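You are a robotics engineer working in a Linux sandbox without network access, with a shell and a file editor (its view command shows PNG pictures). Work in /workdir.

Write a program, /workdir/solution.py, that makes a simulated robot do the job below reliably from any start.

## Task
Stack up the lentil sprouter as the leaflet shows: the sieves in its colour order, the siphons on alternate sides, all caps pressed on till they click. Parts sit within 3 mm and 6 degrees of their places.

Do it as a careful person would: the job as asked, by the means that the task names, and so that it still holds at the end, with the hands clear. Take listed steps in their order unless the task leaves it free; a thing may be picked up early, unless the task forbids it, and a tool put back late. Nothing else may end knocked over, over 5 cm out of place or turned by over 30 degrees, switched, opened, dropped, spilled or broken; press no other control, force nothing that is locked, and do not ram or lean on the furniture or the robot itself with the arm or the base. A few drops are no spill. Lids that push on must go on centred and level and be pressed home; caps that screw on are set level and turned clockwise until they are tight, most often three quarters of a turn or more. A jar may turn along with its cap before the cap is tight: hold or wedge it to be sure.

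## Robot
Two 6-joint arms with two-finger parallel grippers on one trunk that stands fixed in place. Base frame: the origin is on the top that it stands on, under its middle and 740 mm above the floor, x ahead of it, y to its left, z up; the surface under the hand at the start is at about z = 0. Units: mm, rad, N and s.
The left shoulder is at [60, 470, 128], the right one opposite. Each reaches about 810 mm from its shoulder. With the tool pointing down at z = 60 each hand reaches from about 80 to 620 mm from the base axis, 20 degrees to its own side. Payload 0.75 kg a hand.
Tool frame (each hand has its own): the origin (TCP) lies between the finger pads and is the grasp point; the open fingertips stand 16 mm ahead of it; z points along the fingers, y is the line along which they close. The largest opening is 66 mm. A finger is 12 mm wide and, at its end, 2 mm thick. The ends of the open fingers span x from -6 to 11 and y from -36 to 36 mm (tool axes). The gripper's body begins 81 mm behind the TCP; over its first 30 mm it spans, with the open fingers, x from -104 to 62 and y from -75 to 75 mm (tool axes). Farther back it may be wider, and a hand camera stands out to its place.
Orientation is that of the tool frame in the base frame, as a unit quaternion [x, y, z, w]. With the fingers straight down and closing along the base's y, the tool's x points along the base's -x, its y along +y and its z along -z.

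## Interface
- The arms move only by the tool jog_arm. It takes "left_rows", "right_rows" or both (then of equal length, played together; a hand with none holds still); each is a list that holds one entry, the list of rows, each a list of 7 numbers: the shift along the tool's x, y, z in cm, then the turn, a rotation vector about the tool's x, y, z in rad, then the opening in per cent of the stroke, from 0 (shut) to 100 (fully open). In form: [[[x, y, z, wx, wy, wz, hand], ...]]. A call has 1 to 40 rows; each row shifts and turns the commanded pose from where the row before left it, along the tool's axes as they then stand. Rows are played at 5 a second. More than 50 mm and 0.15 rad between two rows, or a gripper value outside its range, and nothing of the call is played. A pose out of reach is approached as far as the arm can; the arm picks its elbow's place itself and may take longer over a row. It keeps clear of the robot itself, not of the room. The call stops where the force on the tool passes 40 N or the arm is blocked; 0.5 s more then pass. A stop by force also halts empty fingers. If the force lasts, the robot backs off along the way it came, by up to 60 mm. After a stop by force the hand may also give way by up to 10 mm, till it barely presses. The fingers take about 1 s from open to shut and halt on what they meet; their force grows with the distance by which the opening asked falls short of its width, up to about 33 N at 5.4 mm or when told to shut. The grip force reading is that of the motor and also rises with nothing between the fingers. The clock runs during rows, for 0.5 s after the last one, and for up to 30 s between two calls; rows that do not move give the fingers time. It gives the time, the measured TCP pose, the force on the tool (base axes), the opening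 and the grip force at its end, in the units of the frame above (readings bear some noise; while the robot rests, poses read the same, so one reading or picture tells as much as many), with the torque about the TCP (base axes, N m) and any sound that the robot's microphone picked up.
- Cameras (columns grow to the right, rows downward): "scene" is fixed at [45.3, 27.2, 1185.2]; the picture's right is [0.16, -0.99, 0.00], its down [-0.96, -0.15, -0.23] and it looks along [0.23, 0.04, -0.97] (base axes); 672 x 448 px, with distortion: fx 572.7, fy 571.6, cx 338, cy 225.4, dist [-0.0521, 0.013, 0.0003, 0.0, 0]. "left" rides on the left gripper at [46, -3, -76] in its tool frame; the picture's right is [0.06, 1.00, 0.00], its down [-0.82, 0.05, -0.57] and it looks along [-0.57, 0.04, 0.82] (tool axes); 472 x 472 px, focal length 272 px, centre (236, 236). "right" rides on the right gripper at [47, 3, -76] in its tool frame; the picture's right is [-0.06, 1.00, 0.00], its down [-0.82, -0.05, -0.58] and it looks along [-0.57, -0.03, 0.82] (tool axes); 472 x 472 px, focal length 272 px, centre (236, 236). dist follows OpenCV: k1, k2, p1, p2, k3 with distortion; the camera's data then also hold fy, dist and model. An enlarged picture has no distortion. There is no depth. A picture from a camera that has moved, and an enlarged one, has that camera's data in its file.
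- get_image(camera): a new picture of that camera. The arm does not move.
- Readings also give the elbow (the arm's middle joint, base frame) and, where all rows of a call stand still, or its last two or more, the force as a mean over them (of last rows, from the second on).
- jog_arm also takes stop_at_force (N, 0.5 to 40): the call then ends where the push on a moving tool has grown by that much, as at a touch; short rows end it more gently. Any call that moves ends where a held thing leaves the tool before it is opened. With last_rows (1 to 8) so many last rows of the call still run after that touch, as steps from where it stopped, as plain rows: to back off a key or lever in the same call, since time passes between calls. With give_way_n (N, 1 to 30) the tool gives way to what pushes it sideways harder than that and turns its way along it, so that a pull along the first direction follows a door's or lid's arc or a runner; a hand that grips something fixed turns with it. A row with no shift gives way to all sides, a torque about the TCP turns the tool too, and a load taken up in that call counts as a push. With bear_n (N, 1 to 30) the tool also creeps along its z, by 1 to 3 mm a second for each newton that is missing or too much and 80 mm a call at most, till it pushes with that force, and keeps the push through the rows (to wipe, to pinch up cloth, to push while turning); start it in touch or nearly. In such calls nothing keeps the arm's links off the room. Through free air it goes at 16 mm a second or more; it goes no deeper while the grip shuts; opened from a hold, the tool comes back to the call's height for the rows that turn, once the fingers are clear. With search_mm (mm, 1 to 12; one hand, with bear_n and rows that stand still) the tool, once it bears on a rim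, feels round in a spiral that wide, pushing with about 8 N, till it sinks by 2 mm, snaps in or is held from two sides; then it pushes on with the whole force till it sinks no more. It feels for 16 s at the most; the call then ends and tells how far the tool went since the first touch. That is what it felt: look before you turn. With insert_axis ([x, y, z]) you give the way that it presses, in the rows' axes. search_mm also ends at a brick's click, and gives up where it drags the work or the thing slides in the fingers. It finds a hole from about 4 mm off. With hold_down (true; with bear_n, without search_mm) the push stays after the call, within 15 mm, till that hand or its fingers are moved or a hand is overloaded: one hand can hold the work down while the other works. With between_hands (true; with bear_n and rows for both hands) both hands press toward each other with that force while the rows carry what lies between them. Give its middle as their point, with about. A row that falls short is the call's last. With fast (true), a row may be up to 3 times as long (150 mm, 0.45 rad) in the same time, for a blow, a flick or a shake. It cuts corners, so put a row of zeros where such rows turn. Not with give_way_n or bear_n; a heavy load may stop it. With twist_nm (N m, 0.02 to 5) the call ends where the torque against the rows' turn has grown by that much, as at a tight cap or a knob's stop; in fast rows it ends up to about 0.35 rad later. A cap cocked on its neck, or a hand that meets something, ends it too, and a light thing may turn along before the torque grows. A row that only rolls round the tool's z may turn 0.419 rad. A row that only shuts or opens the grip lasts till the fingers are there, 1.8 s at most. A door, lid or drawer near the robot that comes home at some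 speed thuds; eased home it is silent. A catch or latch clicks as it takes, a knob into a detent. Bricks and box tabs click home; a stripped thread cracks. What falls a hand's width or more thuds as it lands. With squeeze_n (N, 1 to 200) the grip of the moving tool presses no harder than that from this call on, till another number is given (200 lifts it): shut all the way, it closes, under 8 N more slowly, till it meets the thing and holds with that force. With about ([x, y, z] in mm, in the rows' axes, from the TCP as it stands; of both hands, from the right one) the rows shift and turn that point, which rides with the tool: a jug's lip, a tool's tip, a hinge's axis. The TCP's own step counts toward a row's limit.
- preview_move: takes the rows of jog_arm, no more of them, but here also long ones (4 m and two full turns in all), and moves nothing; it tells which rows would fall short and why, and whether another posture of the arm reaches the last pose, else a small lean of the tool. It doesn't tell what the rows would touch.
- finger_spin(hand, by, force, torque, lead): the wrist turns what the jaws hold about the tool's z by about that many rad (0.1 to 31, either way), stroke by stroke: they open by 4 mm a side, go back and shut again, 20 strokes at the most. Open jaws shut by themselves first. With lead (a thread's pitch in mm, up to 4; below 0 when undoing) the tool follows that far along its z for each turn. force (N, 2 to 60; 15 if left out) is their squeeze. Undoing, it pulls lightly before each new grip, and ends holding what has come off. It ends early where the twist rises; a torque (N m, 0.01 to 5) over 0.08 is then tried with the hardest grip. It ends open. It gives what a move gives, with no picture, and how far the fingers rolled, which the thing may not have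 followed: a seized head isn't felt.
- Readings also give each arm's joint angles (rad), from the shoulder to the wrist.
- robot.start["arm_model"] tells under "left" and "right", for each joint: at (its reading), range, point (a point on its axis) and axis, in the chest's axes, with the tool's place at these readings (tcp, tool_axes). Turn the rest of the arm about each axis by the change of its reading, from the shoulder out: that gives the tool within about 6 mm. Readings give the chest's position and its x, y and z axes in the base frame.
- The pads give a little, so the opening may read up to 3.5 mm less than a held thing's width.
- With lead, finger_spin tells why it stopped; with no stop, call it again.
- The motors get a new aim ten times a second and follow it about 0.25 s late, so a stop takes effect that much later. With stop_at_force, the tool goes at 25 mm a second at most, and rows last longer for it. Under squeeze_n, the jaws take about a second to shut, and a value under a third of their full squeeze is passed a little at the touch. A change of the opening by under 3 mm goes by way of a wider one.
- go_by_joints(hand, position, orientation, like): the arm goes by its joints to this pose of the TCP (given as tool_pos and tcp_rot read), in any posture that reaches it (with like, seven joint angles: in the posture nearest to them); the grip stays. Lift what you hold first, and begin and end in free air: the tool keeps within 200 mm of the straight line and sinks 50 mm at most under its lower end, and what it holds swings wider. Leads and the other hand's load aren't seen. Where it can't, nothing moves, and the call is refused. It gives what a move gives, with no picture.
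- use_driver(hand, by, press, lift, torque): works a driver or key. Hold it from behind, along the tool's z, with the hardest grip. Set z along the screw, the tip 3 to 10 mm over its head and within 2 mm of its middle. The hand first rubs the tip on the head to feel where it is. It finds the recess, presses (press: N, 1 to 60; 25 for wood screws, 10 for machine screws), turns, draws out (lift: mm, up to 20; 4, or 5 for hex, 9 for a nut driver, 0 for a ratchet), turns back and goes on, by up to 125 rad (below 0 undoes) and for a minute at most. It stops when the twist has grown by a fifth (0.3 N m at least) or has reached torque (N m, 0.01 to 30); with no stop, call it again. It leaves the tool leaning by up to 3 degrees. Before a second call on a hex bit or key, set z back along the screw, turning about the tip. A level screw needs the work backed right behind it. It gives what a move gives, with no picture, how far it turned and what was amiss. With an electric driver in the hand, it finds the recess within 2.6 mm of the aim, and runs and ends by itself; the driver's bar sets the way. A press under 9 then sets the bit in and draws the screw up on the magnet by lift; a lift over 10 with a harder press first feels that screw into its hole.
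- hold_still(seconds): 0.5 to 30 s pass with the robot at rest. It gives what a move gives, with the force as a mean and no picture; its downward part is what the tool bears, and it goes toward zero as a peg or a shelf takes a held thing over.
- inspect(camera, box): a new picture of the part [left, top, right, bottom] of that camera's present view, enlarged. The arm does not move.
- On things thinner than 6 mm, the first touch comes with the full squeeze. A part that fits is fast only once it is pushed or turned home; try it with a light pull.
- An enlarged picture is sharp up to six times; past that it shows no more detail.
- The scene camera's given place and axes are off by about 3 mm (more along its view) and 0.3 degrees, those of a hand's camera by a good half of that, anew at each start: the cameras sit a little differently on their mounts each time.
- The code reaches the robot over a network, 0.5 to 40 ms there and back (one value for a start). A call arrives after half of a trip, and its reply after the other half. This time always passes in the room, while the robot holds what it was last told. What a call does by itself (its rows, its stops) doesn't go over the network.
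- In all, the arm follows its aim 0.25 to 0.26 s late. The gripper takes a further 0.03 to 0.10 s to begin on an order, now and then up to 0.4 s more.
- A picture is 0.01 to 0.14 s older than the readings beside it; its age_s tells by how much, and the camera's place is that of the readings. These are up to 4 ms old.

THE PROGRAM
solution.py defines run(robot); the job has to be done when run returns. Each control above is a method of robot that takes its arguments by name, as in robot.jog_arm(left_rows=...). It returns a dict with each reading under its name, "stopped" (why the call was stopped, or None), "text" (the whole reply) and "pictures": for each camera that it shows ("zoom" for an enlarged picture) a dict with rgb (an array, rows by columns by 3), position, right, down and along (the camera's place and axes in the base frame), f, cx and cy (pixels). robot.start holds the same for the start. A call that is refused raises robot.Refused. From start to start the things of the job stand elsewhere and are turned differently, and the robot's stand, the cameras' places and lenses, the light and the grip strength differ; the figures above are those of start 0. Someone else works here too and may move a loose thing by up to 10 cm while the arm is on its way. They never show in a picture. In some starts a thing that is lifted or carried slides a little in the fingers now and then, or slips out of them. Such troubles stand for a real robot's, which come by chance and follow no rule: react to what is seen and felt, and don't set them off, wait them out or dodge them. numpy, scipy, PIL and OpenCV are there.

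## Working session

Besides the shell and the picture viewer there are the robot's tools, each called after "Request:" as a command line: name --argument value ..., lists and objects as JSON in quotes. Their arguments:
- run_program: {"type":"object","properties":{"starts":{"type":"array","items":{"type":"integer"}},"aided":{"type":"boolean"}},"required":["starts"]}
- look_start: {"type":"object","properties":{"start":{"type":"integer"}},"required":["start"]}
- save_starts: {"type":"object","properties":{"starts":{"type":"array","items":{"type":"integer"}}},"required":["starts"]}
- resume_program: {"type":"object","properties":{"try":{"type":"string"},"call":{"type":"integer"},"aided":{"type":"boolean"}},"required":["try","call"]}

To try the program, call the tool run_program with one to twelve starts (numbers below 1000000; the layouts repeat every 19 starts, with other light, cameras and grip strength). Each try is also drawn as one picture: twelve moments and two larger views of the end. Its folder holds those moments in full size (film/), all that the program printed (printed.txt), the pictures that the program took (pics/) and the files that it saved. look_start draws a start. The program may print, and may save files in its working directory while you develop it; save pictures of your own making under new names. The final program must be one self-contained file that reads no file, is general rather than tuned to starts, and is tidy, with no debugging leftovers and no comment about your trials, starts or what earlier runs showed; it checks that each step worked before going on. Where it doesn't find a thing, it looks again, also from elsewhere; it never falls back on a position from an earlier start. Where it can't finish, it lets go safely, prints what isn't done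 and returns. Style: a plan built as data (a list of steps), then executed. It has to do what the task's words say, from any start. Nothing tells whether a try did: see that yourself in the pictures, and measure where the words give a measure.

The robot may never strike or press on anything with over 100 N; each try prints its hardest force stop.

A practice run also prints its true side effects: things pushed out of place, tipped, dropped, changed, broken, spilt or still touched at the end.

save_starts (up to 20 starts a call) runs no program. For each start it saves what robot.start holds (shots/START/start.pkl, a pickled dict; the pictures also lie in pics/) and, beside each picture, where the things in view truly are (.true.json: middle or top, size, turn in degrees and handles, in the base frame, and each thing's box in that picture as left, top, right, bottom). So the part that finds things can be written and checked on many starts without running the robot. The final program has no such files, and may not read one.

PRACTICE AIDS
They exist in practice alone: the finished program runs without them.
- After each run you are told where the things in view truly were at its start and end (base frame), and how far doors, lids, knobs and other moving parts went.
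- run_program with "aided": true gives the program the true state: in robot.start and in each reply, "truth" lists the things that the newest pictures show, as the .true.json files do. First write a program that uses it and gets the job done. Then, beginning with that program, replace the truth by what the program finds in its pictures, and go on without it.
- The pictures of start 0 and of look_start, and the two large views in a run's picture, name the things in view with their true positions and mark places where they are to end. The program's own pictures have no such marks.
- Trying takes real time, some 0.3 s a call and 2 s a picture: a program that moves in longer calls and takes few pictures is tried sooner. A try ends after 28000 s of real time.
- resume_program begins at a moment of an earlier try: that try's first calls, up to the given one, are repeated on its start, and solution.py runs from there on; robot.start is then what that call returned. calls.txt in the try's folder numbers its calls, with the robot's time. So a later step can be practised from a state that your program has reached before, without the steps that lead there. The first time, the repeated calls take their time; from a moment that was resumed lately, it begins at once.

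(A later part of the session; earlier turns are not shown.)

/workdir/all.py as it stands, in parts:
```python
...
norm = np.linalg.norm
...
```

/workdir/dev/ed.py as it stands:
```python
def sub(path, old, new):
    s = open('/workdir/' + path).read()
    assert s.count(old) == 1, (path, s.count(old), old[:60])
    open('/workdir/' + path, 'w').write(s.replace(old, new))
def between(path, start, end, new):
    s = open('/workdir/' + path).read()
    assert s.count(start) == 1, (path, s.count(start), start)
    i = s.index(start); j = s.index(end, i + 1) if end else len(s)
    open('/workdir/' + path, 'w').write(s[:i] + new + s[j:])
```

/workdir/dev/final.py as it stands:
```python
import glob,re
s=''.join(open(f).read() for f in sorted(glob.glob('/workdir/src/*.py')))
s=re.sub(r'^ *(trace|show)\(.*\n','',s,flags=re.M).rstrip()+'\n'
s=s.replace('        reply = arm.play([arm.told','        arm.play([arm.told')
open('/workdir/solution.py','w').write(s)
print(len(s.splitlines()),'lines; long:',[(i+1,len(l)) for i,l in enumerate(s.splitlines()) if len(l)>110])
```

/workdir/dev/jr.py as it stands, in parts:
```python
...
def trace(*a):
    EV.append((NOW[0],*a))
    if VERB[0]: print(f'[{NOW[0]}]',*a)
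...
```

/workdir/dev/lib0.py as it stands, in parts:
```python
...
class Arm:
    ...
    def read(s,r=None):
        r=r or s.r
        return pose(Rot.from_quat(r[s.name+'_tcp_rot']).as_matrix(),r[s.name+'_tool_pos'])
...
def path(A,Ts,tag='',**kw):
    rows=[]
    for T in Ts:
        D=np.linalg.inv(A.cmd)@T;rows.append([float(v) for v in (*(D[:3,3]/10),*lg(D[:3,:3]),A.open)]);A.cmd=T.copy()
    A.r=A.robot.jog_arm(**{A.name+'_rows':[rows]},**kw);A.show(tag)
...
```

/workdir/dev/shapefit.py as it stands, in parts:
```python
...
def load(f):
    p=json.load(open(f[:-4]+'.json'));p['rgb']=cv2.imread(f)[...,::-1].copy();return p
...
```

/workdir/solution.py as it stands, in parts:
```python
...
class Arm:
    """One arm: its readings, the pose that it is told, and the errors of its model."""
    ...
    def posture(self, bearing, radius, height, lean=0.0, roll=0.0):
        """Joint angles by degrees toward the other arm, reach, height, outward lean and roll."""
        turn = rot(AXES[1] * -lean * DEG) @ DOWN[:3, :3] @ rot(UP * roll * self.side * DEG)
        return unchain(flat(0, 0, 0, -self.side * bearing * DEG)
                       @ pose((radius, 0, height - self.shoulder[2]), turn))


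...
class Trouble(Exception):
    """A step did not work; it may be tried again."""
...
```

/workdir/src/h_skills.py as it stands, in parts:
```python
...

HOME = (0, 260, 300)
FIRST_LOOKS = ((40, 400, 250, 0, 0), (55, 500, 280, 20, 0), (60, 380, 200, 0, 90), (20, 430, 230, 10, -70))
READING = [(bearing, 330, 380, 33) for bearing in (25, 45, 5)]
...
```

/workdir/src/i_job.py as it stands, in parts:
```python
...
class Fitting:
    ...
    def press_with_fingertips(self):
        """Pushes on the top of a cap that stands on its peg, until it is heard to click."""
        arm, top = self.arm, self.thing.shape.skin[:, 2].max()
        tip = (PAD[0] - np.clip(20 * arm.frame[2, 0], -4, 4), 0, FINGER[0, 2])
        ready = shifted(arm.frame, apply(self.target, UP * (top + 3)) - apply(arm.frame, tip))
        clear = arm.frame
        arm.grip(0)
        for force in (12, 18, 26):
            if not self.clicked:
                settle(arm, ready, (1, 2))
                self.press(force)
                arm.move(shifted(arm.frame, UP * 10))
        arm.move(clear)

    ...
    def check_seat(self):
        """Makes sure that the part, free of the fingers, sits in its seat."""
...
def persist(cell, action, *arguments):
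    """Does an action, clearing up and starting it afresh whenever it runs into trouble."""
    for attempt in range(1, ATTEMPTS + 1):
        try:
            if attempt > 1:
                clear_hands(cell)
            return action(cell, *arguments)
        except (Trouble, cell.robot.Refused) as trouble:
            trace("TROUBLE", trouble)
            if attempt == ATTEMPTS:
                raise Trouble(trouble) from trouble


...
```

```bash
cd /workdir && python3 - <<'E'
import sys; sys.path.insert(0,'dev')
from ed import *
sub('src/i_job.py','''        if not self.clicked:
            self.check_seat()
''','''        if not self.clicked:
            self.check_seat()
            if self.step.clicks:
                raise Trouble(f"the {self.thing.shape.name} was not heard to click")
''')
sub('src/i_job.py','except (Trouble, cell.robot.Refused) as trouble:','except (Trouble, cell.robot.Refused, np.linalg.LinAlgError) as trouble:')
sub('src/h_skills.py','HOME = (0, 260, 300)\n','# Postures, in the terms of Arm.posture.\nHOME = (0, 260, 300)\n')
E
python3 dev/final.py && python3 -c "import solution" && grep -n "trace\|show(\|truth" solution.py; python3 - <<'E'
# unused names / blank-line check
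import ast,re,collections
s=open('/workdir/solution.py').read();t=ast.parse(s)
words=collections.Counter(re.findall(r'\w+',s))
for n in ast.walk(t):
    if isinstance(n,(ast.FunctionDef,ast.ClassDef)) and words[n.name]<2: print('unused def',n.name)
    if isinstance(n,ast.FunctionDef):
        st={x.id for x in ast.walk(n) if isinstance(x,ast.Name) and isinstance(x.ctx,ast.Store)}|{a.arg for a in n.args.args}
        ld={x.id for x in ast.walk(n) if isinstance(x,ast.Name) and isinstance(x.ctx,ast.Load)}
        if st-ld-{'_','self'}: print('unused local',n.name,st-ld-{'_','self'})
for n in t.body:
    if isinstance(n,ast.Assign):
        for x in ast.walk(n.targets[0]):
            if isinstance(x,ast.Name) and words[x.id]<2: print('unused const',x.id)
L=s.split('\n')
for i,l in enumerate(L):
    if l.startswith('# ------'): print(i+1,[x=='' for x in L[i-3:i]],l[65:])
E
```

```text
2011 lines; long: []
unused def __post_init__
19 [False, False, True] - poses (mm, rad)
102 [False, True, True] - shapes of the parts
280 [False, True, True] - fitting shapes to a picture
545 [False, True, True] - the arms
777 [False, True, True] - what is believed
864 [False, True, True] - looking
1134 [False, True, True] - grasps and ways
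1398 [False, True, True] - finding things
1524 [False, True, True] - handling things
1719 [False, True, True] - fitting a part
1924 [False, True, True] - the job
```

Request:
run_program --starts '[76,77,78,79,80,81,82,83,84,85]'

```text
start 76: the program ran to its end; ended at 1127 s after 562 calls; force stops 0; side effects: none; picture: runs/023_start76/film.png
truly, at the start (base frame, mm): 
truly, at the end (base frame, mm): drip pan middle [393.0, 70.0, 20.0], turned -90.0 degrees; sprouting tray middle [393.0, 69.0, 152.0], turned 90.0 degrees; sprouting tray middle [394.0, 69.0, 53.0], turned -90.0 degrees; sprouting tray middle [394.0, 69.0, 185.0], turned -90.0 degrees; sprouting tray middle [394.0, 69.0, 86.0], turned 90.0 degrees; sprouting tray middle [393.0, 69.0, 119.0], turned -90.0 degrees; sprouter lid middle [394.0, 69.0, 213.0], turned -90.0 degrees; watering funnel middle [394.0, 105.0, 229.0], turned 101.0 degrees; siphon cap middle [394.0, 111.0, 83.0], turned -28.0 degrees; vent cap middle [394.0, 29.0, 218.0], turned 97.0 degrees
The sprouter is stacked up.

start 77: the program ran to its end; ended at 1090 s after 540 calls; force stops 0; side effects: none; picture: runs/023_start77/film.png
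truly, at the start (base frame, mm): drip pan middle [358.0, 35.0, 20.0], turned -90.0 degrees; sprouting tray middle [151.0, -112.0, 20.0], turned -78.0 degrees; green seed sieve middle [420.0, 303.0, 9.0], turned -113.0 degrees; sprouting tray middle [185.0, -270.0, 20.0], turned -139.0 degrees; orange seed sieve middle [289.0, 187.0, 9.0], turned -100.0 degrees; sprouting tray middle [376.0, -138.0, 20.0], turned -87.0 degrees; blue seed sieve middle [474.0, 495.0, 9.0], turned -27.0 degrees; sprouting tray middle [358.0, -310.0, 20.0], turned -93.0 degrees; yellow seed sieve middle [445.0, 163.0, 9.0], turned -109.0 degrees; sprouting tray middle [520.0, -161.0, 20.0], turned -92.0 degrees; purple seed sieve middle [337.0, 334.0, 9.0], turned -108.0 degrees; sprouter lid middle [497.0, -348.0, 15.0], turned -69.0 degrees; watering funnel middle [207.0, 13.0, 21.0], turned -85.0 degrees; siphon cap middle [168.0, 190.0, 9.0], turned 43.0 degrees; siphon cap middle [208.0, 153.0, 9.0], turned -81.0 degrees; siphon cap middle [191.0, 228.0, 9.0], turned -68.0 degrees
truly, at the end (base frame, mm): drip pan middle [358.0, 34.0, 20.0], turned -90.0 degrees; sprouting tray middle [358.0, 34.0, 185.0], turned -90.0 degrees; green seed sieve middle [359.0, 51.0, 49.0], turned -90.0 degrees; sprouting tray middle [358.0, 33.0, 86.0], turned 90.0 degrees; orange seed sieve middle [360.0, 15.0, 82.0], turned -90.0 degrees; sprouting tray middle [358.0, 34.0, 53.0], turned -90.0 degrees; blue seed sieve middle [358.0, 52.0, 115.0], turned -90.0 degrees; sprouting tray middle [359.0, 33.0, 152.0], turned 90.0 degrees; yellow seed sieve middle [358.0, 16.0, 148.0], turned -90.0 degrees; sprouting tray middle [359.0, 33.0, 119.0], turned -90.0 degrees; purple seed sieve middle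 [357.0, 52.0, 181.0], turned 90.0 degrees; sprouter lid middle [359.0, 35.0, 213.0], turned -90.0 degrees; watering funnel middle [359.0, 70.0, 229.0], turned 36.0 degrees; siphon cap middle [358.0, 75.0, 83.0], turned 32.0 degrees; siphon cap middle [358.0, -8.0, 50.0], turned 89.0 degrees; siphon cap middle [359.0, 75.0, 149.0], turned -111.0 degrees
The sprouter is stacked up.

start 78: the program ran to its end; ended at 1035 s after 488 calls; force stops 0; side effects: none; picture: runs/023_start78/film.png
truly, at the start (base frame, mm): drip pan middle [393.0, -1.0, 20.0], turned -90.0 degrees; sprouting tray middle [123.0, -83.0, 20.0], turned 76.0 degrees; green seed sieve middle [442.0, 249.0, 9.0], turned -83.0 degrees; sprouting tray middle [185.0, -263.0, 20.0], turned -50.0 degrees; orange seed sieve middle [320.0, 172.0, 9.0], turned -95.0 degrees; sprouting tray middle [414.0, -179.0, 20.0], turned -84.0 degrees; blue seed sieve middle [147.0, 240.0, 9.0], turned 1.0 degrees; sprouting tray middle [426.0, -342.0, 20.0], turned -112.0 degrees; yellow seed sieve middle [474.0, 141.0, 9.0], turned -91.0 degrees; sprouting tray middle [578.0, -276.0, 20.0], turned -75.0 degrees; purple seed sieve middle [326.0, 299.0, 9.0], turned -94.0 degrees; sprouter lid middle [522.0, -439.0, 15.0], turned 59.0 degrees; watering funnel middle [229.0, -10.0, 21.0], turned -71.0 degrees; siphon cap middle [310.0, -134.0, 9.0], turned -52.0 degrees; siphon cap middle [331.0, -101.0, 9.0], turned 162.0 degrees; siphon cap middle [261.0, -138.0, 9.0], turned 136.0 degrees
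truly, at the end (base frame, mm): drip pan middle [393.0, -1.0, 20.0], turned -90.0 degrees; sprouting tray middle [393.0, 0.0, 119.0], turned -90.0 degrees; green seed sieve middle [394.0, 19.0, 49.0], turned -90.0 degrees; sprouting tray middle [393.0, 0.0, 86.0], turned 90.0 degrees; orange seed sieve middle [392.0, -19.0, 82.0], turned -90.0 degrees; sprouting tray middle [393.0, 0.0, 53.0], turned -90.0 degrees; blue seed sieve middle [394.0, 19.0, 115.0], turned -90.0 degrees; sprouting tray middle [393.0, 0.0, 152.0], turned 90.0 degrees; yellow seed sieve middle [392.0, -19.0, 148.0], turned -90.0 degrees; sprouting tray middle [394.0, 0.0, 185.0], turned -91.0 degrees; purple seed sieve middle [394.0, 18.0, 181.0], turned 90.0 degrees; sprouter lid middle [394.0, -1.0, 213.0], turned -91.0 degrees; watering funnel middle [394.0, 35.0, 229.0], turned -99.0 degrees; siphon cap middle [394.0, 42.0, 149.0], turned -24.0 degrees; vent cap middle [393.0, -41.0, 218.0], turned 47.0 degrees
The sprouter is stacked up.

start 79: the program ran to its end; ended at 1018 s after 485 calls; force stops 0; side effects: none; picture: runs/023_start79/film.png
truly, at the start (base frame, mm): drip pan middle [393.0, 70.0, 20.0], turned -90.0 degrees; sprouting tray middle [268.0, -121.0, 20.0], turned -82.0 degrees; green seed sieve middle [455.0, 306.0, 9.0], turned -97.0 degrees; sprouting tray middle [212.0, -312.0, 20.0], turned -7.0 degrees; orange seed sieve middle [324.0, 192.0, 9.0], turned -117.0 degrees; sprouting tray middle [412.0, -105.0, 20.0], turned -82.0 degrees; blue seed sieve middle [395.0, 474.0, 9.0], turned -143.0 degrees; sprouting tray middle [427.0, -283.0, 20.0], turned -71.0 degrees; yellow seed sieve middle [341.0, 353.0, 9.0], turned 43.0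 degrees; sprouting tray middle [542.0, -106.0, 20.0], turned -87.0 degrees; purple seed sieve middle [174.0, 221.0, 9.0], turned 126.0 degrees; sprouter lid middle [545.0, -233.0, 15.0], turned -81.0 degrees; watering funnel middle [238.0, 19.0, 21.0], turned -121.0 degrees; siphon cap middle [226.0, 292.0, 9.0], turned -67.0 degrees; siphon cap middle [363.0, 593.0, 9.0], turned -101.0 degrees; siphon cap middle [244.0, 512.0, 9.0], turned 53.0 degrees
truly, at the end (base frame, mm): drip pan middle [393.0, 70.0, 20.0], turned -90.0 degrees; sprouting tray middle [395.0, 69.0, 185.0], turned -90.0 degrees; green seed sieve middle [394.0, 88.0, 49.0], turned -90.0 degrees; sprouting tray middle [394.0, 69.0, 152.0], turned 90.0 degrees; orange seed sieve middle [392.0, 52.0, 82.0], turned -90.0 degrees; sprouting tray middle [394.0, 70.0, 53.0], turned -90.0 degrees; blue seed sieve middle [395.0, 87.0, 115.0], turned -90.0 degrees; sprouting tray middle [394.0, 70.0, 86.0], turned 90.0 degrees; yellow seed sieve middle [394.0, 53.0, 148.0], turned -90.0 degrees; sprouting tray middle [394.0, 69.0, 119.0], turned -90.0 degrees; purple seed sieve middle [396.0, 85.0, 181.0], turned -90.0 degrees; sprouter lid middle [394.0, 69.0, 213.0], turned -90.0 degrees; watering funnel middle [394.0, 105.0, 229.0], turned 92.0 degrees; vent cap middle [395.0, 29.0, 218.0], turned 4.0 degrees
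The sprouter is stacked up.

start 80: the program ran to its end; ended at 1053 s after 497 calls; force stops 0; side effects: none; picture: runs/023_start80/film.png
truly, at the start (base frame, mm): drip pan middle [393.0, 70.0, 20.0], turned -90.0 degrees; sprouting tray middle [295.0, -144.0, 20.0], turned -97.0 degrees; green seed sieve middle [454.0, 348.0, 9.0], turned -103.0 degrees; sprouting tray middle [123.0, -269.0, 20.0], turned 167.0 degrees; orange seed sieve middle [176.0, 120.0, 9.0], turned 39.0 degrees; sprouting tray middle [419.0, -121.0, 20.0], turned -99.0 degrees; blue seed sieve middle [494.0, 536.0, 9.0], turned -77.0 degrees; sprouting tray middle [356.0, -293.0, 20.0], turned -118.0 degrees; yellow seed sieve middle [473.0, 220.0, 9.0], turned -90.0 degrees; sprouting tray middle [514.0, -110.0, 20.0], turned -93.0 degrees; purple seed sieve middle [219.0, 474.0, 9.0], turned -166.0 degrees; sprouter lid middle [553.0, -338.0, 15.0], turned 117.0 degrees; watering funnel middle [249.0, 26.0, 21.0], turned -71.0 degrees; siphon cap middle [215.0, 186.0, 9.0], turned -73.0 degrees; siphon cap middle [281.0, 146.0, 9.0], turned 155.0 degrees; siphon cap middle [339.0, -48.0, 9.0], turned 122.0 degrees
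truly, at the end (base frame, mm): drip pan middle [393.0, 70.0, 20.0], turned -90.0 degrees; sprouting tray middle [394.0, 70.0, 152.0], turned 89.0 degrees; green seed sieve middle [392.0, 87.0, 49.0], turned -90.0 degrees; sprouting tray middle [395.0, 71.0, 185.0], turned -91.0 degrees; orange seed sieve middle [392.0, 52.0, 82.0], turned 89.0 degrees; sprouting tray middle [394.0, 70.0, 119.0], turned -91.0 degrees; blue seed sieve middle [393.0, 89.0, 115.0], turned -91.0 degrees; sprouting tray middle [393.0, 71.0, 86.0], turned 89.0 degrees; yellow seed sieve middle [393.0, 52.0, 148.0], turned -91.0 degrees; sprouting tray middle [393.0, 71.0, 53.0], turned -90.0 degrees; purple seed sieve middle [394.0, 89.0, 181.0], turned -91.0 degrees; sprouter lid middle [395.0, 71.0, 213.0], turned -91.0 degrees; watering funnel middle [395.0, 107.0, 229.0], turned 39.0 degrees; vent cap middle [394.0, 31.0, 218.0], turned -68.0 degrees
The sprouter is stacked up.

start 81: the program ran to its end; ended at 1113 s after 526 calls; force stops 0; side effects: none; picture: runs/023_start81/film.png
truly, at the start (base frame, mm): 
truly, at the end (base frame, mm): drip pan middle [393.0, 0.0, 20.0], turned -90.0 degrees; sprouting tray middle [393.0, 0.0, 119.0], turned -90.0 degrees; sprouting tray middle [393.0, -1.0, 86.0], turned 90.0 degrees; orange seed sieve middle [393.0, -19.0, 82.0], turned 90.0 degrees; sprouting tray middle [394.0, -1.0, 53.0], turned -90.0 degrees; sprouting tray middle [393.0, 0.0, 152.0], turned 90.0 degrees; yellow seed sieve middle [392.0, -17.0, 148.0], turned -90.0 degrees; sprouting tray middle [393.0, 0.0, 185.0], turned -90.0 degrees; sprouter lid middle [393.0, 0.0, 213.0], turned -90.0 degrees; watering funnel middle [392.0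, 36.0, 229.0], turned -93.0 degrees
The sprouter is stacked up.

start 82: the program ran to its end; ended at 1090 s after 512 calls; force stops 0; side effects: none; picture: runs/023_start82/film.png
truly, at the start (base frame, mm): 
truly, at the end (base frame, mm): drip pan middle [393.0, 70.0, 20.0], turned -90.0 degrees; sprouting tray middle [394.0, 69.0, 152.0], turned 90.0 degrees; green seed sieve middle [393.0, 86.0, 49.0], turned -90.0 degrees; sprouting tray middle [394.0, 69.0, 185.0], turned -90.0 degrees; orange seed sieve middle [393.0, 53.0, 82.0], turned -90.0 degrees; sprouting tray middle [393.0, 70.0, 119.0], turned -90.0 degrees; blue seed sieve middle [392.0, 87.0, 115.0], turned 90.0 degrees; sprouting tray middle [393.0, 69.0, 86.0], turned 90.0 degrees; yellow seed sieve middle [392.0, 52.0, 148.0], turned -90.0 degrees; sprouting tray middle [393.0, 70.0, 53.0], turned -90.0 degrees; purple seed sieve middle [394.0, 87.0, 181.0], turned 90.0 degrees; sprouter lid middle [393.0, 69.0, 213.0], turned -90.0 degrees; watering funnel middle [393.0, 105.0, 229.0], turned 90.0 degrees; vent cap middle [393.0, 29.0, 218.0], turned -86.0 degrees
The sprouter is stacked up.

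start 83: the program ran to its end; ended at 1152 s after 568 calls; force stops 0; side effects: none; picture: runs/023_start83/film.png
truly, at the start (base frame, mm): drip pan middle [393.0, -1.0, 20.0], turned -90.0 degrees; sprouting tray middle [287.0, -182.0, 20.0], turned -97.0 degrees; green seed sieve middle [433.0, 336.0, 9.0], turned 124.0 degrees; sprouting tray middle [129.0, -249.0, 20.0], turned 46.0 degrees; orange seed sieve middle [290.0, 147.0, 9.0], turned -62.0 degrees; sprouting tray middle [427.0, -160.0, 20.0], turned -83.0 degrees; blue seed sieve middle [290.0, 502.0, 9.0], turned 132.0 degrees; sprouting tray middle [339.0, -403.0, 20.0], turned 42.0 degrees; yellow seed sieve middle [479.0, 127.0, 9.0], turned -58.0 degrees; sprouting tray middle [537.0, -220.0, 20.0], turned -87.0 degrees; purple seed sieve middle [337.0, 403.0, 9.0], turned -54.0 degrees; sprouter lid middle [596.0, -368.0, 15.0], turned -150.0 degrees; watering funnel middle [268.0, -21.0, 21.0], turned -90.0 degrees; siphon cap middle [212.0, -120.0, 9.0], turned -62.0 degrees; siphon cap middle [349.0, 197.0, 9.0], turned 59.0 degrees; siphon cap middle [153.0, 79.0, 9.0], turned -49.0 degrees
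truly, at the end (base frame, mm): drip pan middle [392.0, -1.0, 20.0], turned -91.0 degrees; sprouting tray middle [392.0, -2.0, 53.0], turned -90.0 degrees; green seed sieve middle [391.0, 16.0, 49.0], turned 90.0 degrees; sprouting tray middle [392.0, -1.0, 152.0], turned 89.0 degrees; orange seed sieve middle [393.0, -19.0, 82.0], turned -89.0 degrees; sprouting tray middle [393.0, -2.0, 86.0], turned 90.0 degrees; blue seed sieve middle [394.0, 16.0, 115.0], turned -91.0 degrees; sprouting tray middle [392.0, -2.0, 185.0], turned -90.0 degrees; yellow seed sieve middle [391.0, -19.0, 148.0], turned -91.0 degrees; sprouting tray middle [393.0, -2.0, 119.0], turned -91.0 degrees; purple seed sieve middle [393.0, 16.0, 181.0], turned 89.0 degrees; sprouter lid middle [392.0, -2.0, 213.0], turned -90.0 degrees; watering funnel middle [392.0, 33.0, 229.0], turned 19.0 degrees; siphon cap middle [392.0, -44.0, 116.0], turned 129.0 degrees; siphon cap middle [393.0, 41.0, 149.0], turned -80.0 degrees; siphon cap middle [392.0, -44.0, 182.0], turned -169.0 degrees
The sprouter is stacked up.

start 84: the program ran to its end; ended at 1067 s after 496 calls; force stops 0; side effects: none; picture: runs/023_start84/film.png
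truly, at the start (base frame, mm): drip pan middle [393.0, 70.0, 20.0], turned -90.0 degrees; sprouting tray middle [276.0, -103.0, 20.0], turned -115.0 degrees; green seed sieve middle [425.0, 466.0, 9.0], turned -129.0 degrees; sprouting tray middle [173.0, -279.0, 20.0], turned 142.0 degrees; orange seed sieve middle [280.0, 226.0, 9.0], turned -90.0 degrees; sprouting tray middle [410.0, -107.0, 20.0], turned -101.0 degrees; blue seed sieve middle [249.0, 462.0, 9.0], turned 35.0 degrees; sprouting tray middle [387.0, -299.0, 20.0], turned -100.0 degrees; yellow seed sieve middle [479.0, 240.0, 9.0], turned -87.0 degrees; sprouting tray middle [498.0, -170.0, 20.0], turned -113.0 degrees; purple seed sieve middle [365.0, 326.0, 9.0], turned 132.0 degrees; sprouter lid middle [579.0, -343.0, 15.0], turned -92.0 degrees; watering funnel middle [238.0, 54.0, 21.0], turned -108.0 degrees; siphon cap middle [148.0, 19.0, 9.0], turned -88.0 degrees; siphon cap middle [211.0, 149.0, 9.0], turned -86.0 degrees; siphon cap middle [467.0, 373.0, 9.0], turned -10.0 degrees
truly, at the end (base frame, mm): drip pan middle [393.0, 70.0, 20.0], turned -90.0 degrees; sprouting tray middle [393.0, 71.0, 185.0], turned -90.0 degrees; sprouting tray middle [393.0, 70.0, 152.0], turned 90.0 degrees; orange seed sieve middle [391.0, 54.0, 82.0], turned 90.0 degrees; sprouting tray middle [392.0, 70.0, 119.0], turned -90.0 degrees; blue seed sieve middle [391.0, 88.0, 115.0], turned 90.0 degrees; sprouting tray middle [392.0, 70.0, 86.0], turned 90.0 degrees; yellow seed sieve middle [393.0, 54.0, 148.0], turned -90.0 degrees; sprouting tray middle [393.0, 70.0, 53.0], turned -90.0 degrees; purple seed sieve middle [393.0, 88.0, 181.0], turned -90.0 degrees; sprouter lid middle [393.0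, 70.0, 213.0], turned -90.0 degrees; watering funnel middle [393.0, 106.0, 229.0], turned -8.0 degrees; vent cap middle [393.0, 30.0, 218.0], turned -99.0 degrees
The sprouter is stacked up.

start 85: the program ran to its end; ended at 1037 s after 502 calls; force stops 0; side effects: none; picture: runs/023_start85/film.png
truly, at the start (base frame, mm): drip pan middle [370.0, 30.0, 20.0], turned -74.0 degrees; sprouting tray middle [154.0, -146.0, 20.0], turned -74.0 degrees; green seed sieve middle [447.0, 237.0, 9.0], turned -88.0 degrees; sprouting tray middle [275.0, -356.0, 20.0], turned -61.0 degrees; orange seed sieve middle [240.0, 136.0, 9.0], turned 64.0 degrees; sprouting tray middle [365.0, -179.0, 20.0], turned -60.0 degrees; blue seed sieve middle [397.0, 444.0, 9.0], turned -82.0 degrees; sprouting tray middle [449.0, -349.0, 20.0], turned -99.0 degrees; yellow seed sieve middle [473.0, 149.0, 9.0], turned -90.0 degrees; sprouting tray middle [492.0, -145.0, 20.0], turned -75.0 degrees; purple seed sieve middle [315.0, 262.0, 9.0], turned -90.0 degrees; sprouter lid middle [604.0, -421.0, 15.0], turned 124.0 degrees; watering funnel middle [249.0, -11.0, 21.0], turned -93.0 degrees; siphon cap middle [162.0, 10.0, 9.0], turned 29.0 degrees; siphon cap middle [134.0, 283.0, 9.0], turned -56.0 degrees; siphon cap middle [171.0, 183.0, 9.0], turned 138.0 degrees
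truly, at the end (base frame, mm): drip pan middle [370.0, 29.0, 20.0], turned -74.0 degrees; sprouting tray middle [370.0, 29.0, 86.0], turned 106.0 degrees; green seed sieve middle [365.0, 45.0, 49.0], turned -74.0 degrees; sprouting tray middle [371.0, 30.0, 152.0], turned 107.0 degrees; orange seed sieve middle [375.0, 12.0, 82.0], turned 106.0 degrees; sprouting tray middle [370.0, 29.0, 119.0], turned -73.0 degrees; blue seed sieve middle [364.0, 46.0, 115.0], turned -73.0 degrees; sprouting tray middle [371.0, 30.0, 185.0], turned -73.0 degrees; yellow seed sieve middle [375.0, 14.0, 148.0], turned -73.0 degrees; sprouting tray middle [370.0, 29.0, 53.0], turned -74.0 degrees; purple seed sieve middle [367.0, 45.0, 181.0], turned 107.0 degrees; sprouter lid middle [372.0, 30.0, 213.0], turned -73.0 degrees; watering funnel middle [362.0, 65.0, 229.0], turned -40.0 degrees; vent cap middle [383.0, -8.0, 218.0], turned 44.0 degrees
The sprouter is stacked up.
```

View /workdir/runs/023_start79/film.png

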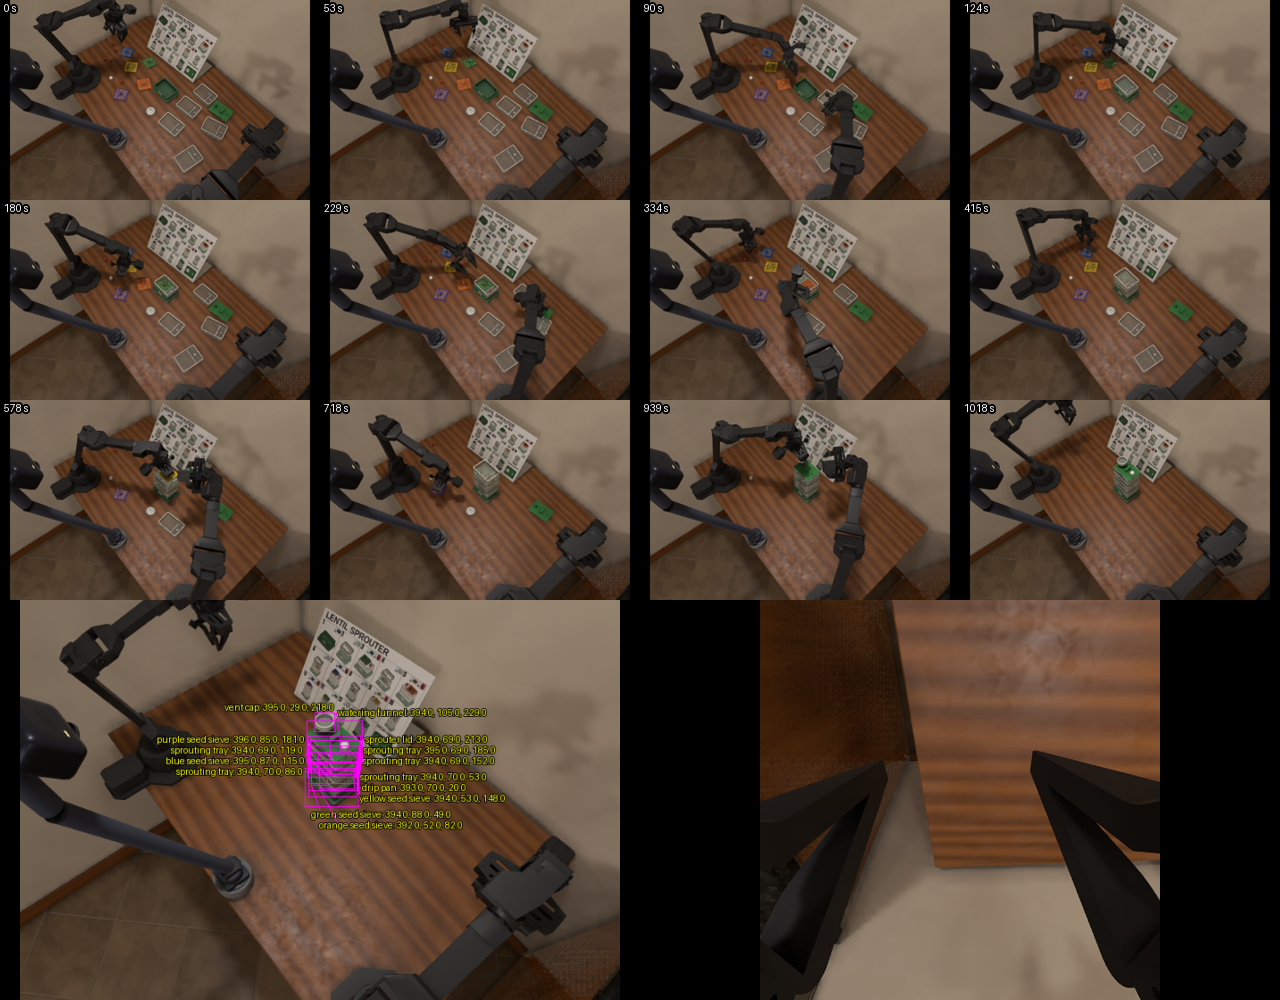

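```bash
cd /workdir && cp solution.py dev/solution_023.py && cp -r src dev/src_023 && cat dev/lean.py; cat dev/tr.sh; python3 - <<'E'
import pickle
L=pickle.load(open('/workdir/runs/022_start58/log.pkl','rb'))
print(L[0][2]['truth'][:3])
E
```

```text
import os;os.environ['OMP_NUM_THREADS']='1';os.environ['OPENBLAS_NUM_THREADS']='1'
exec(open('dev/jr.py').read())
import multiprocessing as mp
def setpan(solids,marks=(),milky=()):
    PAN.solids,PAN.marks,PAN.milky=solids,marks,milky;PAN.__post_init__()
W=PAN.solids[0]
for a in sys.argv[2:]: exec(a)
def one(run):
    o=[];pan=[None]
    def hook(cell,name,k,a,R):
        for t in R.log[k][2].get('truth') or []:
            if t['name']=='drip pan': pan[0]=np.array(t['centre'])
        if name=='Cell.track' and a[2][0].hand: return True
        if name=='Cell.measure' and a[2].shape is PAN:
            f=cell.measure(*a[1:]);b=cell.carriers()[-1];p=a[2]
            t=true_of(R.log[k][2],b.shape,b.frame,16)
            if t and pan[0] is not None: o.append(np.r_[round(b.place[2]/33),(centre(b)-centre(p))-(t['centre']-pan[0]),f.support])
    jreplay(run,10**9,hook,-1)
    return o
runs=[r[5:] for p in sys.argv[1].split(',') for r in sorted(glob.glob('runs/'+p.replace('_','_start')))]
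with mp.Pool(2) as p: o=np.array(sum(p.map(one,runs,1),[]))
print(*['%s %s |'%(x.mean(0),x.std(0)[:2]) for l in((1,2),(3,4),(5,6)) for x in [o[np.isin(o[:,0],l),1:]]])
#!/bin/bash
# tr.sh run from to [regex]
awk -v a=$2 -v b=$3 '{k=substr($1,2)+0} k>=a&&k<=b' runs/$1/trace.txt | grep -E "${4:-.}" | sed 's/np.float64//; s/  */ /g; s/\[ /[/g' | cut -c1-150
[{'name': 'drip pan', 'centre': [358.0, 35.0, 20.0], 'size': [140.0, 105.0, 40.0], 'yaw': -90.0, 'tilt': 0, 'foot_top_z': [0.0, 40.0]}, {'name': 'sprouting tray', 'centre': [151.0, -112.0, 20.0], 'size': [120.0, 85.0, 40.0], 'yaw': -78.0, 'tilt': 0, 'foot_top_z': [0.0, 40.0]}, {'name': 'green seed sieve', 'centre': [420.0, 303.0, 9.0], 'size': [76.0, 76.0, 18.0], 'yaw': -113.0, 'tilt': 0, 'foot_top_z': [0.0, 19.0]}]
```

```bash
cd /workdir && cat > dev/sv.py <<'E'
# true offsets (thing - nominal on its tray), (tray - pan) at touch/end pictures, with the estimates
import sys,glob,re,pickle,numpy as np
np.set_printoptions(precision=1,suppress=True,linewidth=200)
pat=sys.argv[2] if len(sys.argv)>2 else 'sieve'
for d in sorted(glob.glob(f'runs/{sys.argv[1]}*')):
    L=pickle.load(open(d+'/log.pkl','rb'));step=None;o=[];pan=None
    T=open(d+'/trace.txt').read().splitlines()
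    for i,l in enumerate(T):
        m=re.match(r'\[(\d+)\] (\w+) ?(.*)',l)
        if not m: continue
        k,w,rest=int(m[1]),m[2],m[3]
        vec=lambda s:np.array(s[s.index('[')+1:s.index(']')].split(),float)
        if w in('STEP','DONE'):
            if o and pat in step: print(d[14:],step[:6],*o)
            step=rest;o=[]
        if not step or pat not in step: continue
        if w=='route': o=[re.sub(r'.*\(.(l|r)\w+., \((\d+), .*\((-?\d\.\d).*',r'\1\3',rest)]
        if w in('touch','end'):
            for r in L[:k+1]:
                for t in r[2].get('truth') or []:
                    if t['name']=='drip pan': pan=t
            tr=L[k][2]['truth'];s=[t for t in tr if t['name'].startswith(step.split()[0])]
            if not s: continue
            s=s[0];b=min([t for t in tr if 'tray' in t['name']],key=lambda t:np.linalg.norm(np.subtract(t['centre'],s['centre'])))
            y=np.radians(b['yaw']);nom=np.array(b['centre'][:2])-17.6*np.array([np.cos(y),np.sin(y)])
            est=vec(T[i+1][6:])[:3] if 'misfit' in T[i+1] else ''
            if w=='touch': o=o[:1]
            o.append(f'{w} true{(np.array(s["centre"])-[*nom,b["centre"][2]-3.6])} est{est}'+(f' lean{np.subtract(b["centre"],pan["centre"])[:2]}' if w=='end' else ''))
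        if w=='lean': o.append(f'estlean{vec(rest)[:2]}')
        if w=='settle' and 'lean' in ''.join(o): o.append(f's{vec(rest)}')
E
python3 dev/sv.py 022 | sed 's/\[ */[/g; s/  */ /g; s/ \]/]/g'
```

```text
58 green l0.0 touch true[1. -0.6 -0.4] est[0.4 -0.7 0.1] estlean[-0.9 -1.1] s[0.4 1.8 -0.6] s[0.3 1.6 -0.7] end true[1. -1.6 -0.4] est[0. -0.4 -0.1] lean[-1. -1.]
58 orange l0.1 touch true[0. -0.4 -0.4] est[-0. -0.5 0.5] estlean[-0.9 -1.] s[0.7 1.6 -0.8] s[1. 0.9 -0.9] end true[0. -1.4 -0.4] est[0.2 -1.7 0.] lean[-1. -1.]
58 blue s l0.1 touch true[-1. 0.4 1.6] est[0.4 -0.3 0.4] estlean[-0.2 -1.5] s[0.8 0.6 0.6] end true[-2. 1.4 -0.4] est[-0.5 0.3 -1.3] lean[1. 0.]
58 yellow l0.2 touch true[0. -1.4 -0.4] est[0.5 -1.4 0.2] estlean[-0.1 -3.7] s[0.2 0.8 -1.3] end true[0. 0.6 -0.4] est[0.1 0.8 -0.3] lean[0. 1.]
58 purple l-0.2 touch true[0.7 -0.6 -0.4] est[0.1 -0.2 0.8] estlean[-0.8 0.3] end true[0.7 1.4 -0.4] est[1.3 1.1 0.7] lean[1. 1.]
59 green l0.1 touch true[0. -0.6 -0.4] est[0.9 0.3 0.4] estlean[-0.2 -0.6] end true[0. 0.4 -0.4] est[0.2 0.5 0.5] lean[1. 0.]
59 orange l0.2 touch true[0. -1.4 -0.4] est[-0.1 0.5 1.1] estlean[0.6 0.6] end true[1. -0.4 -0.4] est[0.1 -0.4 0.6] lean[0. 0.]
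59 blue s l-0.2 touch true[0.7 -0.6 -0.4] est[0.8 -0.2 0.5] estlean[-0.3 0.1] end true[2. -0.6 -0.4] est[1.4 0.7 0.8] lean[0. 2.]
59 yellow l0.4 touch true[0. -1.4 -0.4] est[0.2 -0.3 0.] estlean[-0.6 1.2] end true[-0.7 -1.4 -0.4] est[-0.6 -0.1 -1.3] lean[-1. 2.]
59 purple l-0.4 touch true[-0.3 -0.6 -0.4] est[0.1 -0.4 0.7] estlean[-1.5 -1.] s[1. 0.7 -1.5] s[1. 0.3 -1.7] end true[0.7 0.4 -0.4] est[0.3 0.3 0.7] lean[0. 0.]
60 green l0.0 touch true[0. -0.6 -0.4] est[-0.2 -0.5 0.1] estlean[-1.2 -0.9] s[1.3 1.2 -0.6] s[0.3 0.5 -0.7] end true[1. 0.4 -0.4] est[0.7 0.1 0.1] lean[-1. -1.]
60 orange l0.1 touch true[0. -0.4 -0.4] est[-0.3 -0.4 0.4] estlean[-0.9 -1.2] s[1. 1.7 -0.8] s[0.8 1.8 -0.9] end true[1. -0.4 -0.4] est[-0.2 0.1 -0.1] lean[-1. -1.]
60 blue s l-0.1 touch true[1. -0.6 -0.4] est[0.8 -0.5 -0.1] estlean[-2.6 0.5] s[0.6 0.6 -0.7] end true[2. -0.6 -0.4] est[1.1 -0.5 0.] lean[0. -1.]
60 yellow l-0.2 touch true[1. 0.6 -0.4] est[0.8 0.1 0.5] estlean[-0.3 -0.9] end true[2. -1.4 -0.4] est[0.4 -0.7 -0.6] lean[-1. -2.]
60 purple l-0.2 touch true[1. 0.4 0.6] est[0.9 -0.2 0.7] estlean[-2.7 -0.2] s[0.8 -1.1 -2.2] s[0. 0.2 -1.4] end true[2. 0.4 -0.4] est[1.2 -0.1 0.] lean[0. -1.]
61 green l0.0 touch true[0.7 -0.6 -0.4] est[0.7 -0.3 -0.1] estlean[-0.3 -0.6] end true[0.7 -0.6 -0.4] est[0.8 -0.2 -0.7] lean[0. 0.]
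61 orange l0.1 touch true[1.3 -0.4 -0.4] est[1.4 -0.6 0.2] estlean[-0.4 -0.2] s[-0.7 0.5 -0.7] end true[1.3 -0.4 -0.4] est[0. 0.4 0.3] lean[0. 0.]
61 blue s l0.0 touch true[0. 0.4 0.6] est[0.3 0. 0.3] estlean[-0.1 -1.2] end true[0. 0.4 -0.4] est[0.3 -0.2 -0.6] lean[1. -1.]
61 yellow l0.2 touch true[0. 0.6 -0.4] est[0.6 -0.1 -0.2] estlean[-0.1 -3.9] s[-1.2 1.4 -0.4] s[-1.8 0.8 -0.7] end true[2. 1.6 -0.4] est[0.8 1.7 0.] lean[0. 1.]
61 purple l-0.2 touch true[0. -0.6 0.6] est[0.6 0.1 0.8] estlean[-0.6 0.5] end true[0. -0.6 -0.4] est[0.3 0.2 -0.1] lean[1. 1.]
64 green l0.1 touch true[0. -0.6 -0.4] est[0.7 -1.4 0.5] estlean[-0.8 -0.3] s[0. 1.5 -1.] s[-0.7 0.6 -1.] end true[1. 1.4 -0.4] est[-0.1 0.2 0.3] lean[0. 0.]
64 orange l0.2 touch true[-1. -0.4 -0.4] est[-0.2 -1. 0.2] estlean[-0.4 0.1] end true[-1. -1.4 -0.4] est[-1.2 -0.6 0.3] lean[0. 1.]
64 blue s l-0.2 touch true[0. -0.6 0.6] est[-0.5 -1.2 0.4] estlean[0.4 -0.3] s[0.6 -0.9 -1.1] s[-1.1 0.9 -0.7] end true[0. -0.6 -0.4] est[0.6 -0.3 -0.2] lean[1. 0.]
64 yellow l0.4 touch true[-0.3 -0.4 -0.4] est[0.1 -1. -0.6] estlean[-3.2 -2.1] s[0.7 0.7 -2.] end true[1. 1.6 -0.4] est[1.2 0.3 0.1] lean[1. -1.]
64 purple l-0.4 touch true[0. 0.4 0.6] est[0.1 -0.3 0.8] estlean[-1.6 -1.1] s[1. -0.2 -2.6] s[-0. -0.2 -1.3] end true[1. 1.4 -0.4] est[0.7 0.7 0.1] lean[0. -1.]
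65 green l0.0 touch true[0. -0.6 -0.4] est[0.7 -0.6 0.2] estlean[-0.1 -0.7] s[-0.9 1.1 -0.7] s[-0.3 0.9 -0.6] end true[-1. -0.6 -0.4] est[0.6 -0.8 0.5] lean[1. 0.]
65 orange l-0.1 touch true[0. -0.4 -0.4] est[-0.3 -0.4 -0.1] estlean[-0.1 -0.7] end true[0. 0.6 -0.4] est[-0.7 0.3 0.4] lean[0. 0.]
65 blue s l-0.2 touch true[0. -1.6 -0.4] est[0.8 -1.3 -0.2] estlean[-0.3 -1.3] s[-0.6 2.1 0.1] s[-0.2 0.5 -0.4] end true[0. 0.4 -0.4] est[0.1 0.3 -0.6] lean[1. -1.]
65 yellow l0.1 touch true[-1. 0.6 -0.4] est[-0.5 -0. -0.4] estlean[-2.3 0.9] s[1.8 -0.7 -0.5] s[0.3 0.5 -0.1] end true[1. -0.4 -0.4] est[0.9 -0.3 0.2] lean[0. 0.]
65 purple l-0.2 touch true[1. 0.4 0.6] est[0.7 0.3 0.9] estlean[-1.1 0.6] end true[-1. 0.4 -0.4] est[-1.4 -0. -0.1] lean[-1. 0.]
66 green l0.0 touch true[-0.1 0.1 -0.4] est[0.1 0.2 0.3] estlean[0.4 -0.8] end true[-1.1 -0.9 -0.4] est[-1. -0.3 -1.] lean[0. -1.]
66 orange l0.1 touch true[1.1 -0.1 -0.4] est[1.3 -0.2 -0.2] estlean[0.7 -2.1] s[-0.9 0.9 -0.6] s[-0. -0.1 -0.8] end true[-0.1 1.8 -0.4] est[-0.5 1.1 -0.3] lean[0. 0.]
66 blue s l-0.1 touch true[-0.1 0.1 -0.4] est[0.8 -0.4 0.5] estlean[-1. -0.4] end true[-0.1 0.1 -0.4] est[0.5 -0.6 0.] lean[-1. -1.]
66 yellow l0.2 touch true[-1.1 -1.2 -0.4] est[0.2 -1.8 -0.6] estlean[-0.6 -1.7] s[0.7 1.3 -0.3] s[0.5 -0.9 -0.1] end true[-1.1 0.8 -0.4] est[-0.3 1.1 -0.5] lean[-1. 1.]
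66 purple l-0.2 touch true[1.1 0.2 -0.4] est[0.5 -0.4 0.5] estlean[-1.4 -1.6] s[0.5 -0. -1.9] end true[1.1 2.2 -0.4] est[0.2 0.2 -0.] lean[-1. -1.]
67 green l-0.1 touch true[0. 0.4 -0.4] est[1.6 0.5 -0.7] estlean[-0. -0.] s[-1.6 -0.3 -0.] s[-0.6 -0.2 -0.3] end true[-1. 0.4 -0.4] est[0.1 0.1 -1.1] lean[1. 0.]
67 orange l0.1 touch true[0. -0.4 -0.4] est[0.7 -0.3 -0.] estlean[0. -1.2] s[-0.5 1.1 -0.6] s[0.5 -0. -0.5] end true[-1. 1.6 -0.4] est[-0.4 1. -0.9] lean[-1. 0.]
67 blue s l0.0 touch true[0. 0.4 -0.4] est[0.1 -0.3 0.] estlean[0.1 -1.5] s[-0.1 1.3 -0.6] s[-0.6 0.1 -0.9] end true[0. 1.4 -0.4] est[0.3 0.2 -0.3] lean[0. -1.]
67 yellow l0.1 touch true[0. 0.6 -0.4] est[0.4 -0.3 -0.7] estlean[-2.7 -0.1] s[-1.2 1.1 -0.2] s[-1.1 1.2 -0.1] end true[1. -0.4 -0.4] est[0.2 0.1 0.2] lean[1. 0.]
67 purple l-0.2 touch true[0.3 -0.6 0.6] est[0.8 -0.9 1.3] estlean[-1.2 -1.5] s[0. 1. -1.3] s[1.7 -0.8 -1.] end true[-0.7 1.4 -0.4] est[-0.5 0.8 0.7] lean[0. 0.]
72 green l0.0 estlean[-0.6 -0.8]
72 orange l-0.1 estlean[-0.6 -0.7]
72 blue s l-0.1 estlean[-1.7 -0.4] s[-0.3 0.1 -1.3]
72 yellow l0.1 estlean[-4.2 -0.5] s[0.9 0.4 -0.4]
72 purple l-0.2 estlean[-0.3 -1.3]
74 green l0.1 touch true[0. -1.6 -0.4] est[0.8 -0.9 -0.4] estlean[-1.1 -0.8] s[-0. 1.4 -0.4] s[-1. 0.9 -0.4] end true[1. -0.6 -0.4] est[0.5 -0.2 -0.5] lean[0. 0.]
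74 orange r-0.2 touch true[2. 0.6 -0.4] est[1.4 0.5 -0.2] estlean[-1.4 -0.7] end true[0. 1.6 -0.4] est[-1. 0.7 0.8] lean[-1. -1.]
74 blue s l-0.2 touch true[1. 0.4 0.6] est[0.4 0.7 0.8] estlean[-1.3 -0.6] end true[1. 0.4 -0.4] est[0.7 0.6 -0.4] lean[-1. -1.]
74 yellow l-0.4 touch true[0. -0.4 -0.4] est[-0.6 -0.7 0.3] estlean[0.7 0.5] end true[0. -0.4 -0.4] est[-2. -1.2 0.8] lean[0. 0.]
74 purple l-0.4 touch true[-0.3 -0.6 -0.4] est[-0.9 0.1 0.9] estlean[0.2 0.8] end true[-0.3 -0.6 -0.4] est[-0.5 -0.1 0.3] lean[1. 1.]
```

```bash
cd /workdir && cat > dev/ends.py <<'E'
# true offsets from pan-relative places after every step (top carrier), and at the end (all)
import sys,glob,re,pickle,numpy as np
def state(L,k):
    S={}
    for r in L[:k+1]:
        T=r[2].get('truth') or []
        for t in T:
            if t['name']=='drip pan': S['pan']=t
        for t in T:
            if 'pan' in S and t['centre'][2]>40 and np.linalg.norm(np.subtract(t['centre'],S['pan']['centre'])[:2])<50:
                n=t['name'].split()[-1] if 'vent' not in t['name'] else 'vent'
                z0={'tray':53,'sieve':49,'cap':50,'lid':213,'funnel':229,'vent':218}[n];l=(t['centre'][2]-z0)/33
                if abs(l-round(l))<.05: S[n,round(l)]=t
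    return S
def off(S,key):
    p=S['pan'];y=np.radians(p['yaw']);x={'tray':0,'sieve':-17.6,'cap':42,'lid':0,'funnel':-35.9,'vent':40.1}[key[0]]*(-1)**key[1]
    return np.subtract(S[key]['centre'],p['centre'])[:2]-x*np.array([np.cos(y),np.sin(y)])
for pat in sys.argv[1:]:
  for d in sorted(glob.glob(f'runs/{pat}*')):
    L=pickle.load(open(d+'/log.pkl','rb'));S=state(L,10**9)
    tr=[k for k in [('tray',i) for i in range(5)]+[('lid',0)] if k in S]
    w=lambda n:max([np.linalg.norm(off(S,k)) for k in S if k[0] in n and k!='pan'],default=0)
    sv=[np.linalg.norm(off(S,k)-off(S,('tray',k[1]))) for k in S if k[0]=='sieve' and('tray',k[1]) in S]
    print(d[5:],*['%d,%d'%tuple(off(S,k)) for k in tr],'yaw',[int((S[k]['yaw']-S['pan']['yaw']+90)%180-90) for k in tr[-1:]],'worst tray %.1f sieve %.1f (in tray %.1f) rest %.1f'%(w(('tray','lid')),w(('sieve',)),max(sv,default=0),w(('cap','vent','funnel'))))
E
python3 dev/ends.py 021 022
```

```text
021_start57 0,-1 -1,-1 -1,-2 -2,-2 -2,-2 -2,-2 yaw [0] worst tray 2.8 sieve 3.5 (in tray 1.7) rest 69.9
021_start62 0,1 1,1 1,2 2,2 2,3 2,3 yaw [0] worst tray 3.6 sieve 4.0 (in tray 2.4) rest 74.9
021_start63 0,-1 -1,-1 -1,-1 -2,0 -1,0 -1,-1 yaw [0] worst tray 2.0 sieve 3.1 (in tray 2.0) rest 71.9
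021_start68 1,-1 1,-1 2,-2 2,-2 1,-2 2,-1 yaw [0] worst tray 2.8 sieve 3.8 (in tray 1.7) rest 2.8
021_start69 0,-1 0,-1 -1,-1 -1,-2 -1,-2 0,-2 yaw [0] worst tray 2.2 sieve 3.1 (in tray 1.2) rest 70.0
021_start70 1,0 2,1 2,1 3,2 3,2 3,3 yaw [0] worst tray 4.2 sieve 2.6 (in tray 2.0) rest 3.7
021_start71 0,0 0,0 0,-1 0,0 -1,0 -1,0 yaw [-1] worst tray 1.0 sieve 1.7 (in tray 1.7) rest 73.9
021_start72 1,0 1,0 1,-1 1,0 2,0 2,1 yaw [0] worst tray 2.2 sieve 2.6 (in tray 1.7) rest 70.9
021_start73 0,0 1,1 1,1 1,2 0,2 0,1 yaw [-1] worst tray 2.2 sieve 2.6 (in tray 2.1) rest 71.9
021_start75 0,0 0,-1 -1,-1 -1,-2 -2,-2 -2,-1 yaw [0] worst tray 2.8 sieve 30.6 (in tray 1.7) rest 82.0
022_start58 0,-1 0,-1 1,0 2,0 2,-1 2,-2 yaw [0] worst tray 2.8 sieve 3.0 (in tray 1.7) rest 2.2
022_start59 0,0 1,0 1,0 2,1 2,1 2,1 yaw [1] worst tray 2.2 sieve 3.1 (in tray 1.7) rest 86.0
022_start60 0,0 0,-1 0,-1 1,-2 1,-1 1,-1 yaw [0] worst tray 2.2 sieve 3.9 (in tray 2.6) rest 86.0
022_start61 1,0 1,0 1,0 2,1 1,1 1,2 yaw [0] worst tray 2.2 sieve 3.4 (in tray 1.2) rest 87.1
022_start64 0,0 0,0 1,0 1,1 1,0 1,0 yaw [1] worst tray 1.4 sieve 31.6 (in tray 2.6) rest 86.1
022_start65 1,0 1,0 0,0 1,0 1,0 1,0 yaw [0] worst tray 1.0 sieve 2.0 (in tray 1.2) rest 71.9
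022_start66 0,-1 0,0 0,0 0,0 1,0 1,0 yaw [1] worst tray 1.0 sieve 2.8 (in tray 2.2) rest 86.6
022_start67 0,-1 1,-1 1,0 1,0 0,0 0,1 yaw [1] worst tray 1.4 sieve 1.7 (in tray 1.9) rest 72.9
022_start72 0,-1 0,-1 0,-2 1,-1 1,-1 0,0 yaw [0] worst tray 2.0 sieve 2.6 (in tray 2.0) rest 70.9
022_start74 1,0 1,0 1,0 2,0 2,1 2,0 yaw [-1] worst tray 2.2 sieve 2.1 (in tray 1.2) rest 87.0
```

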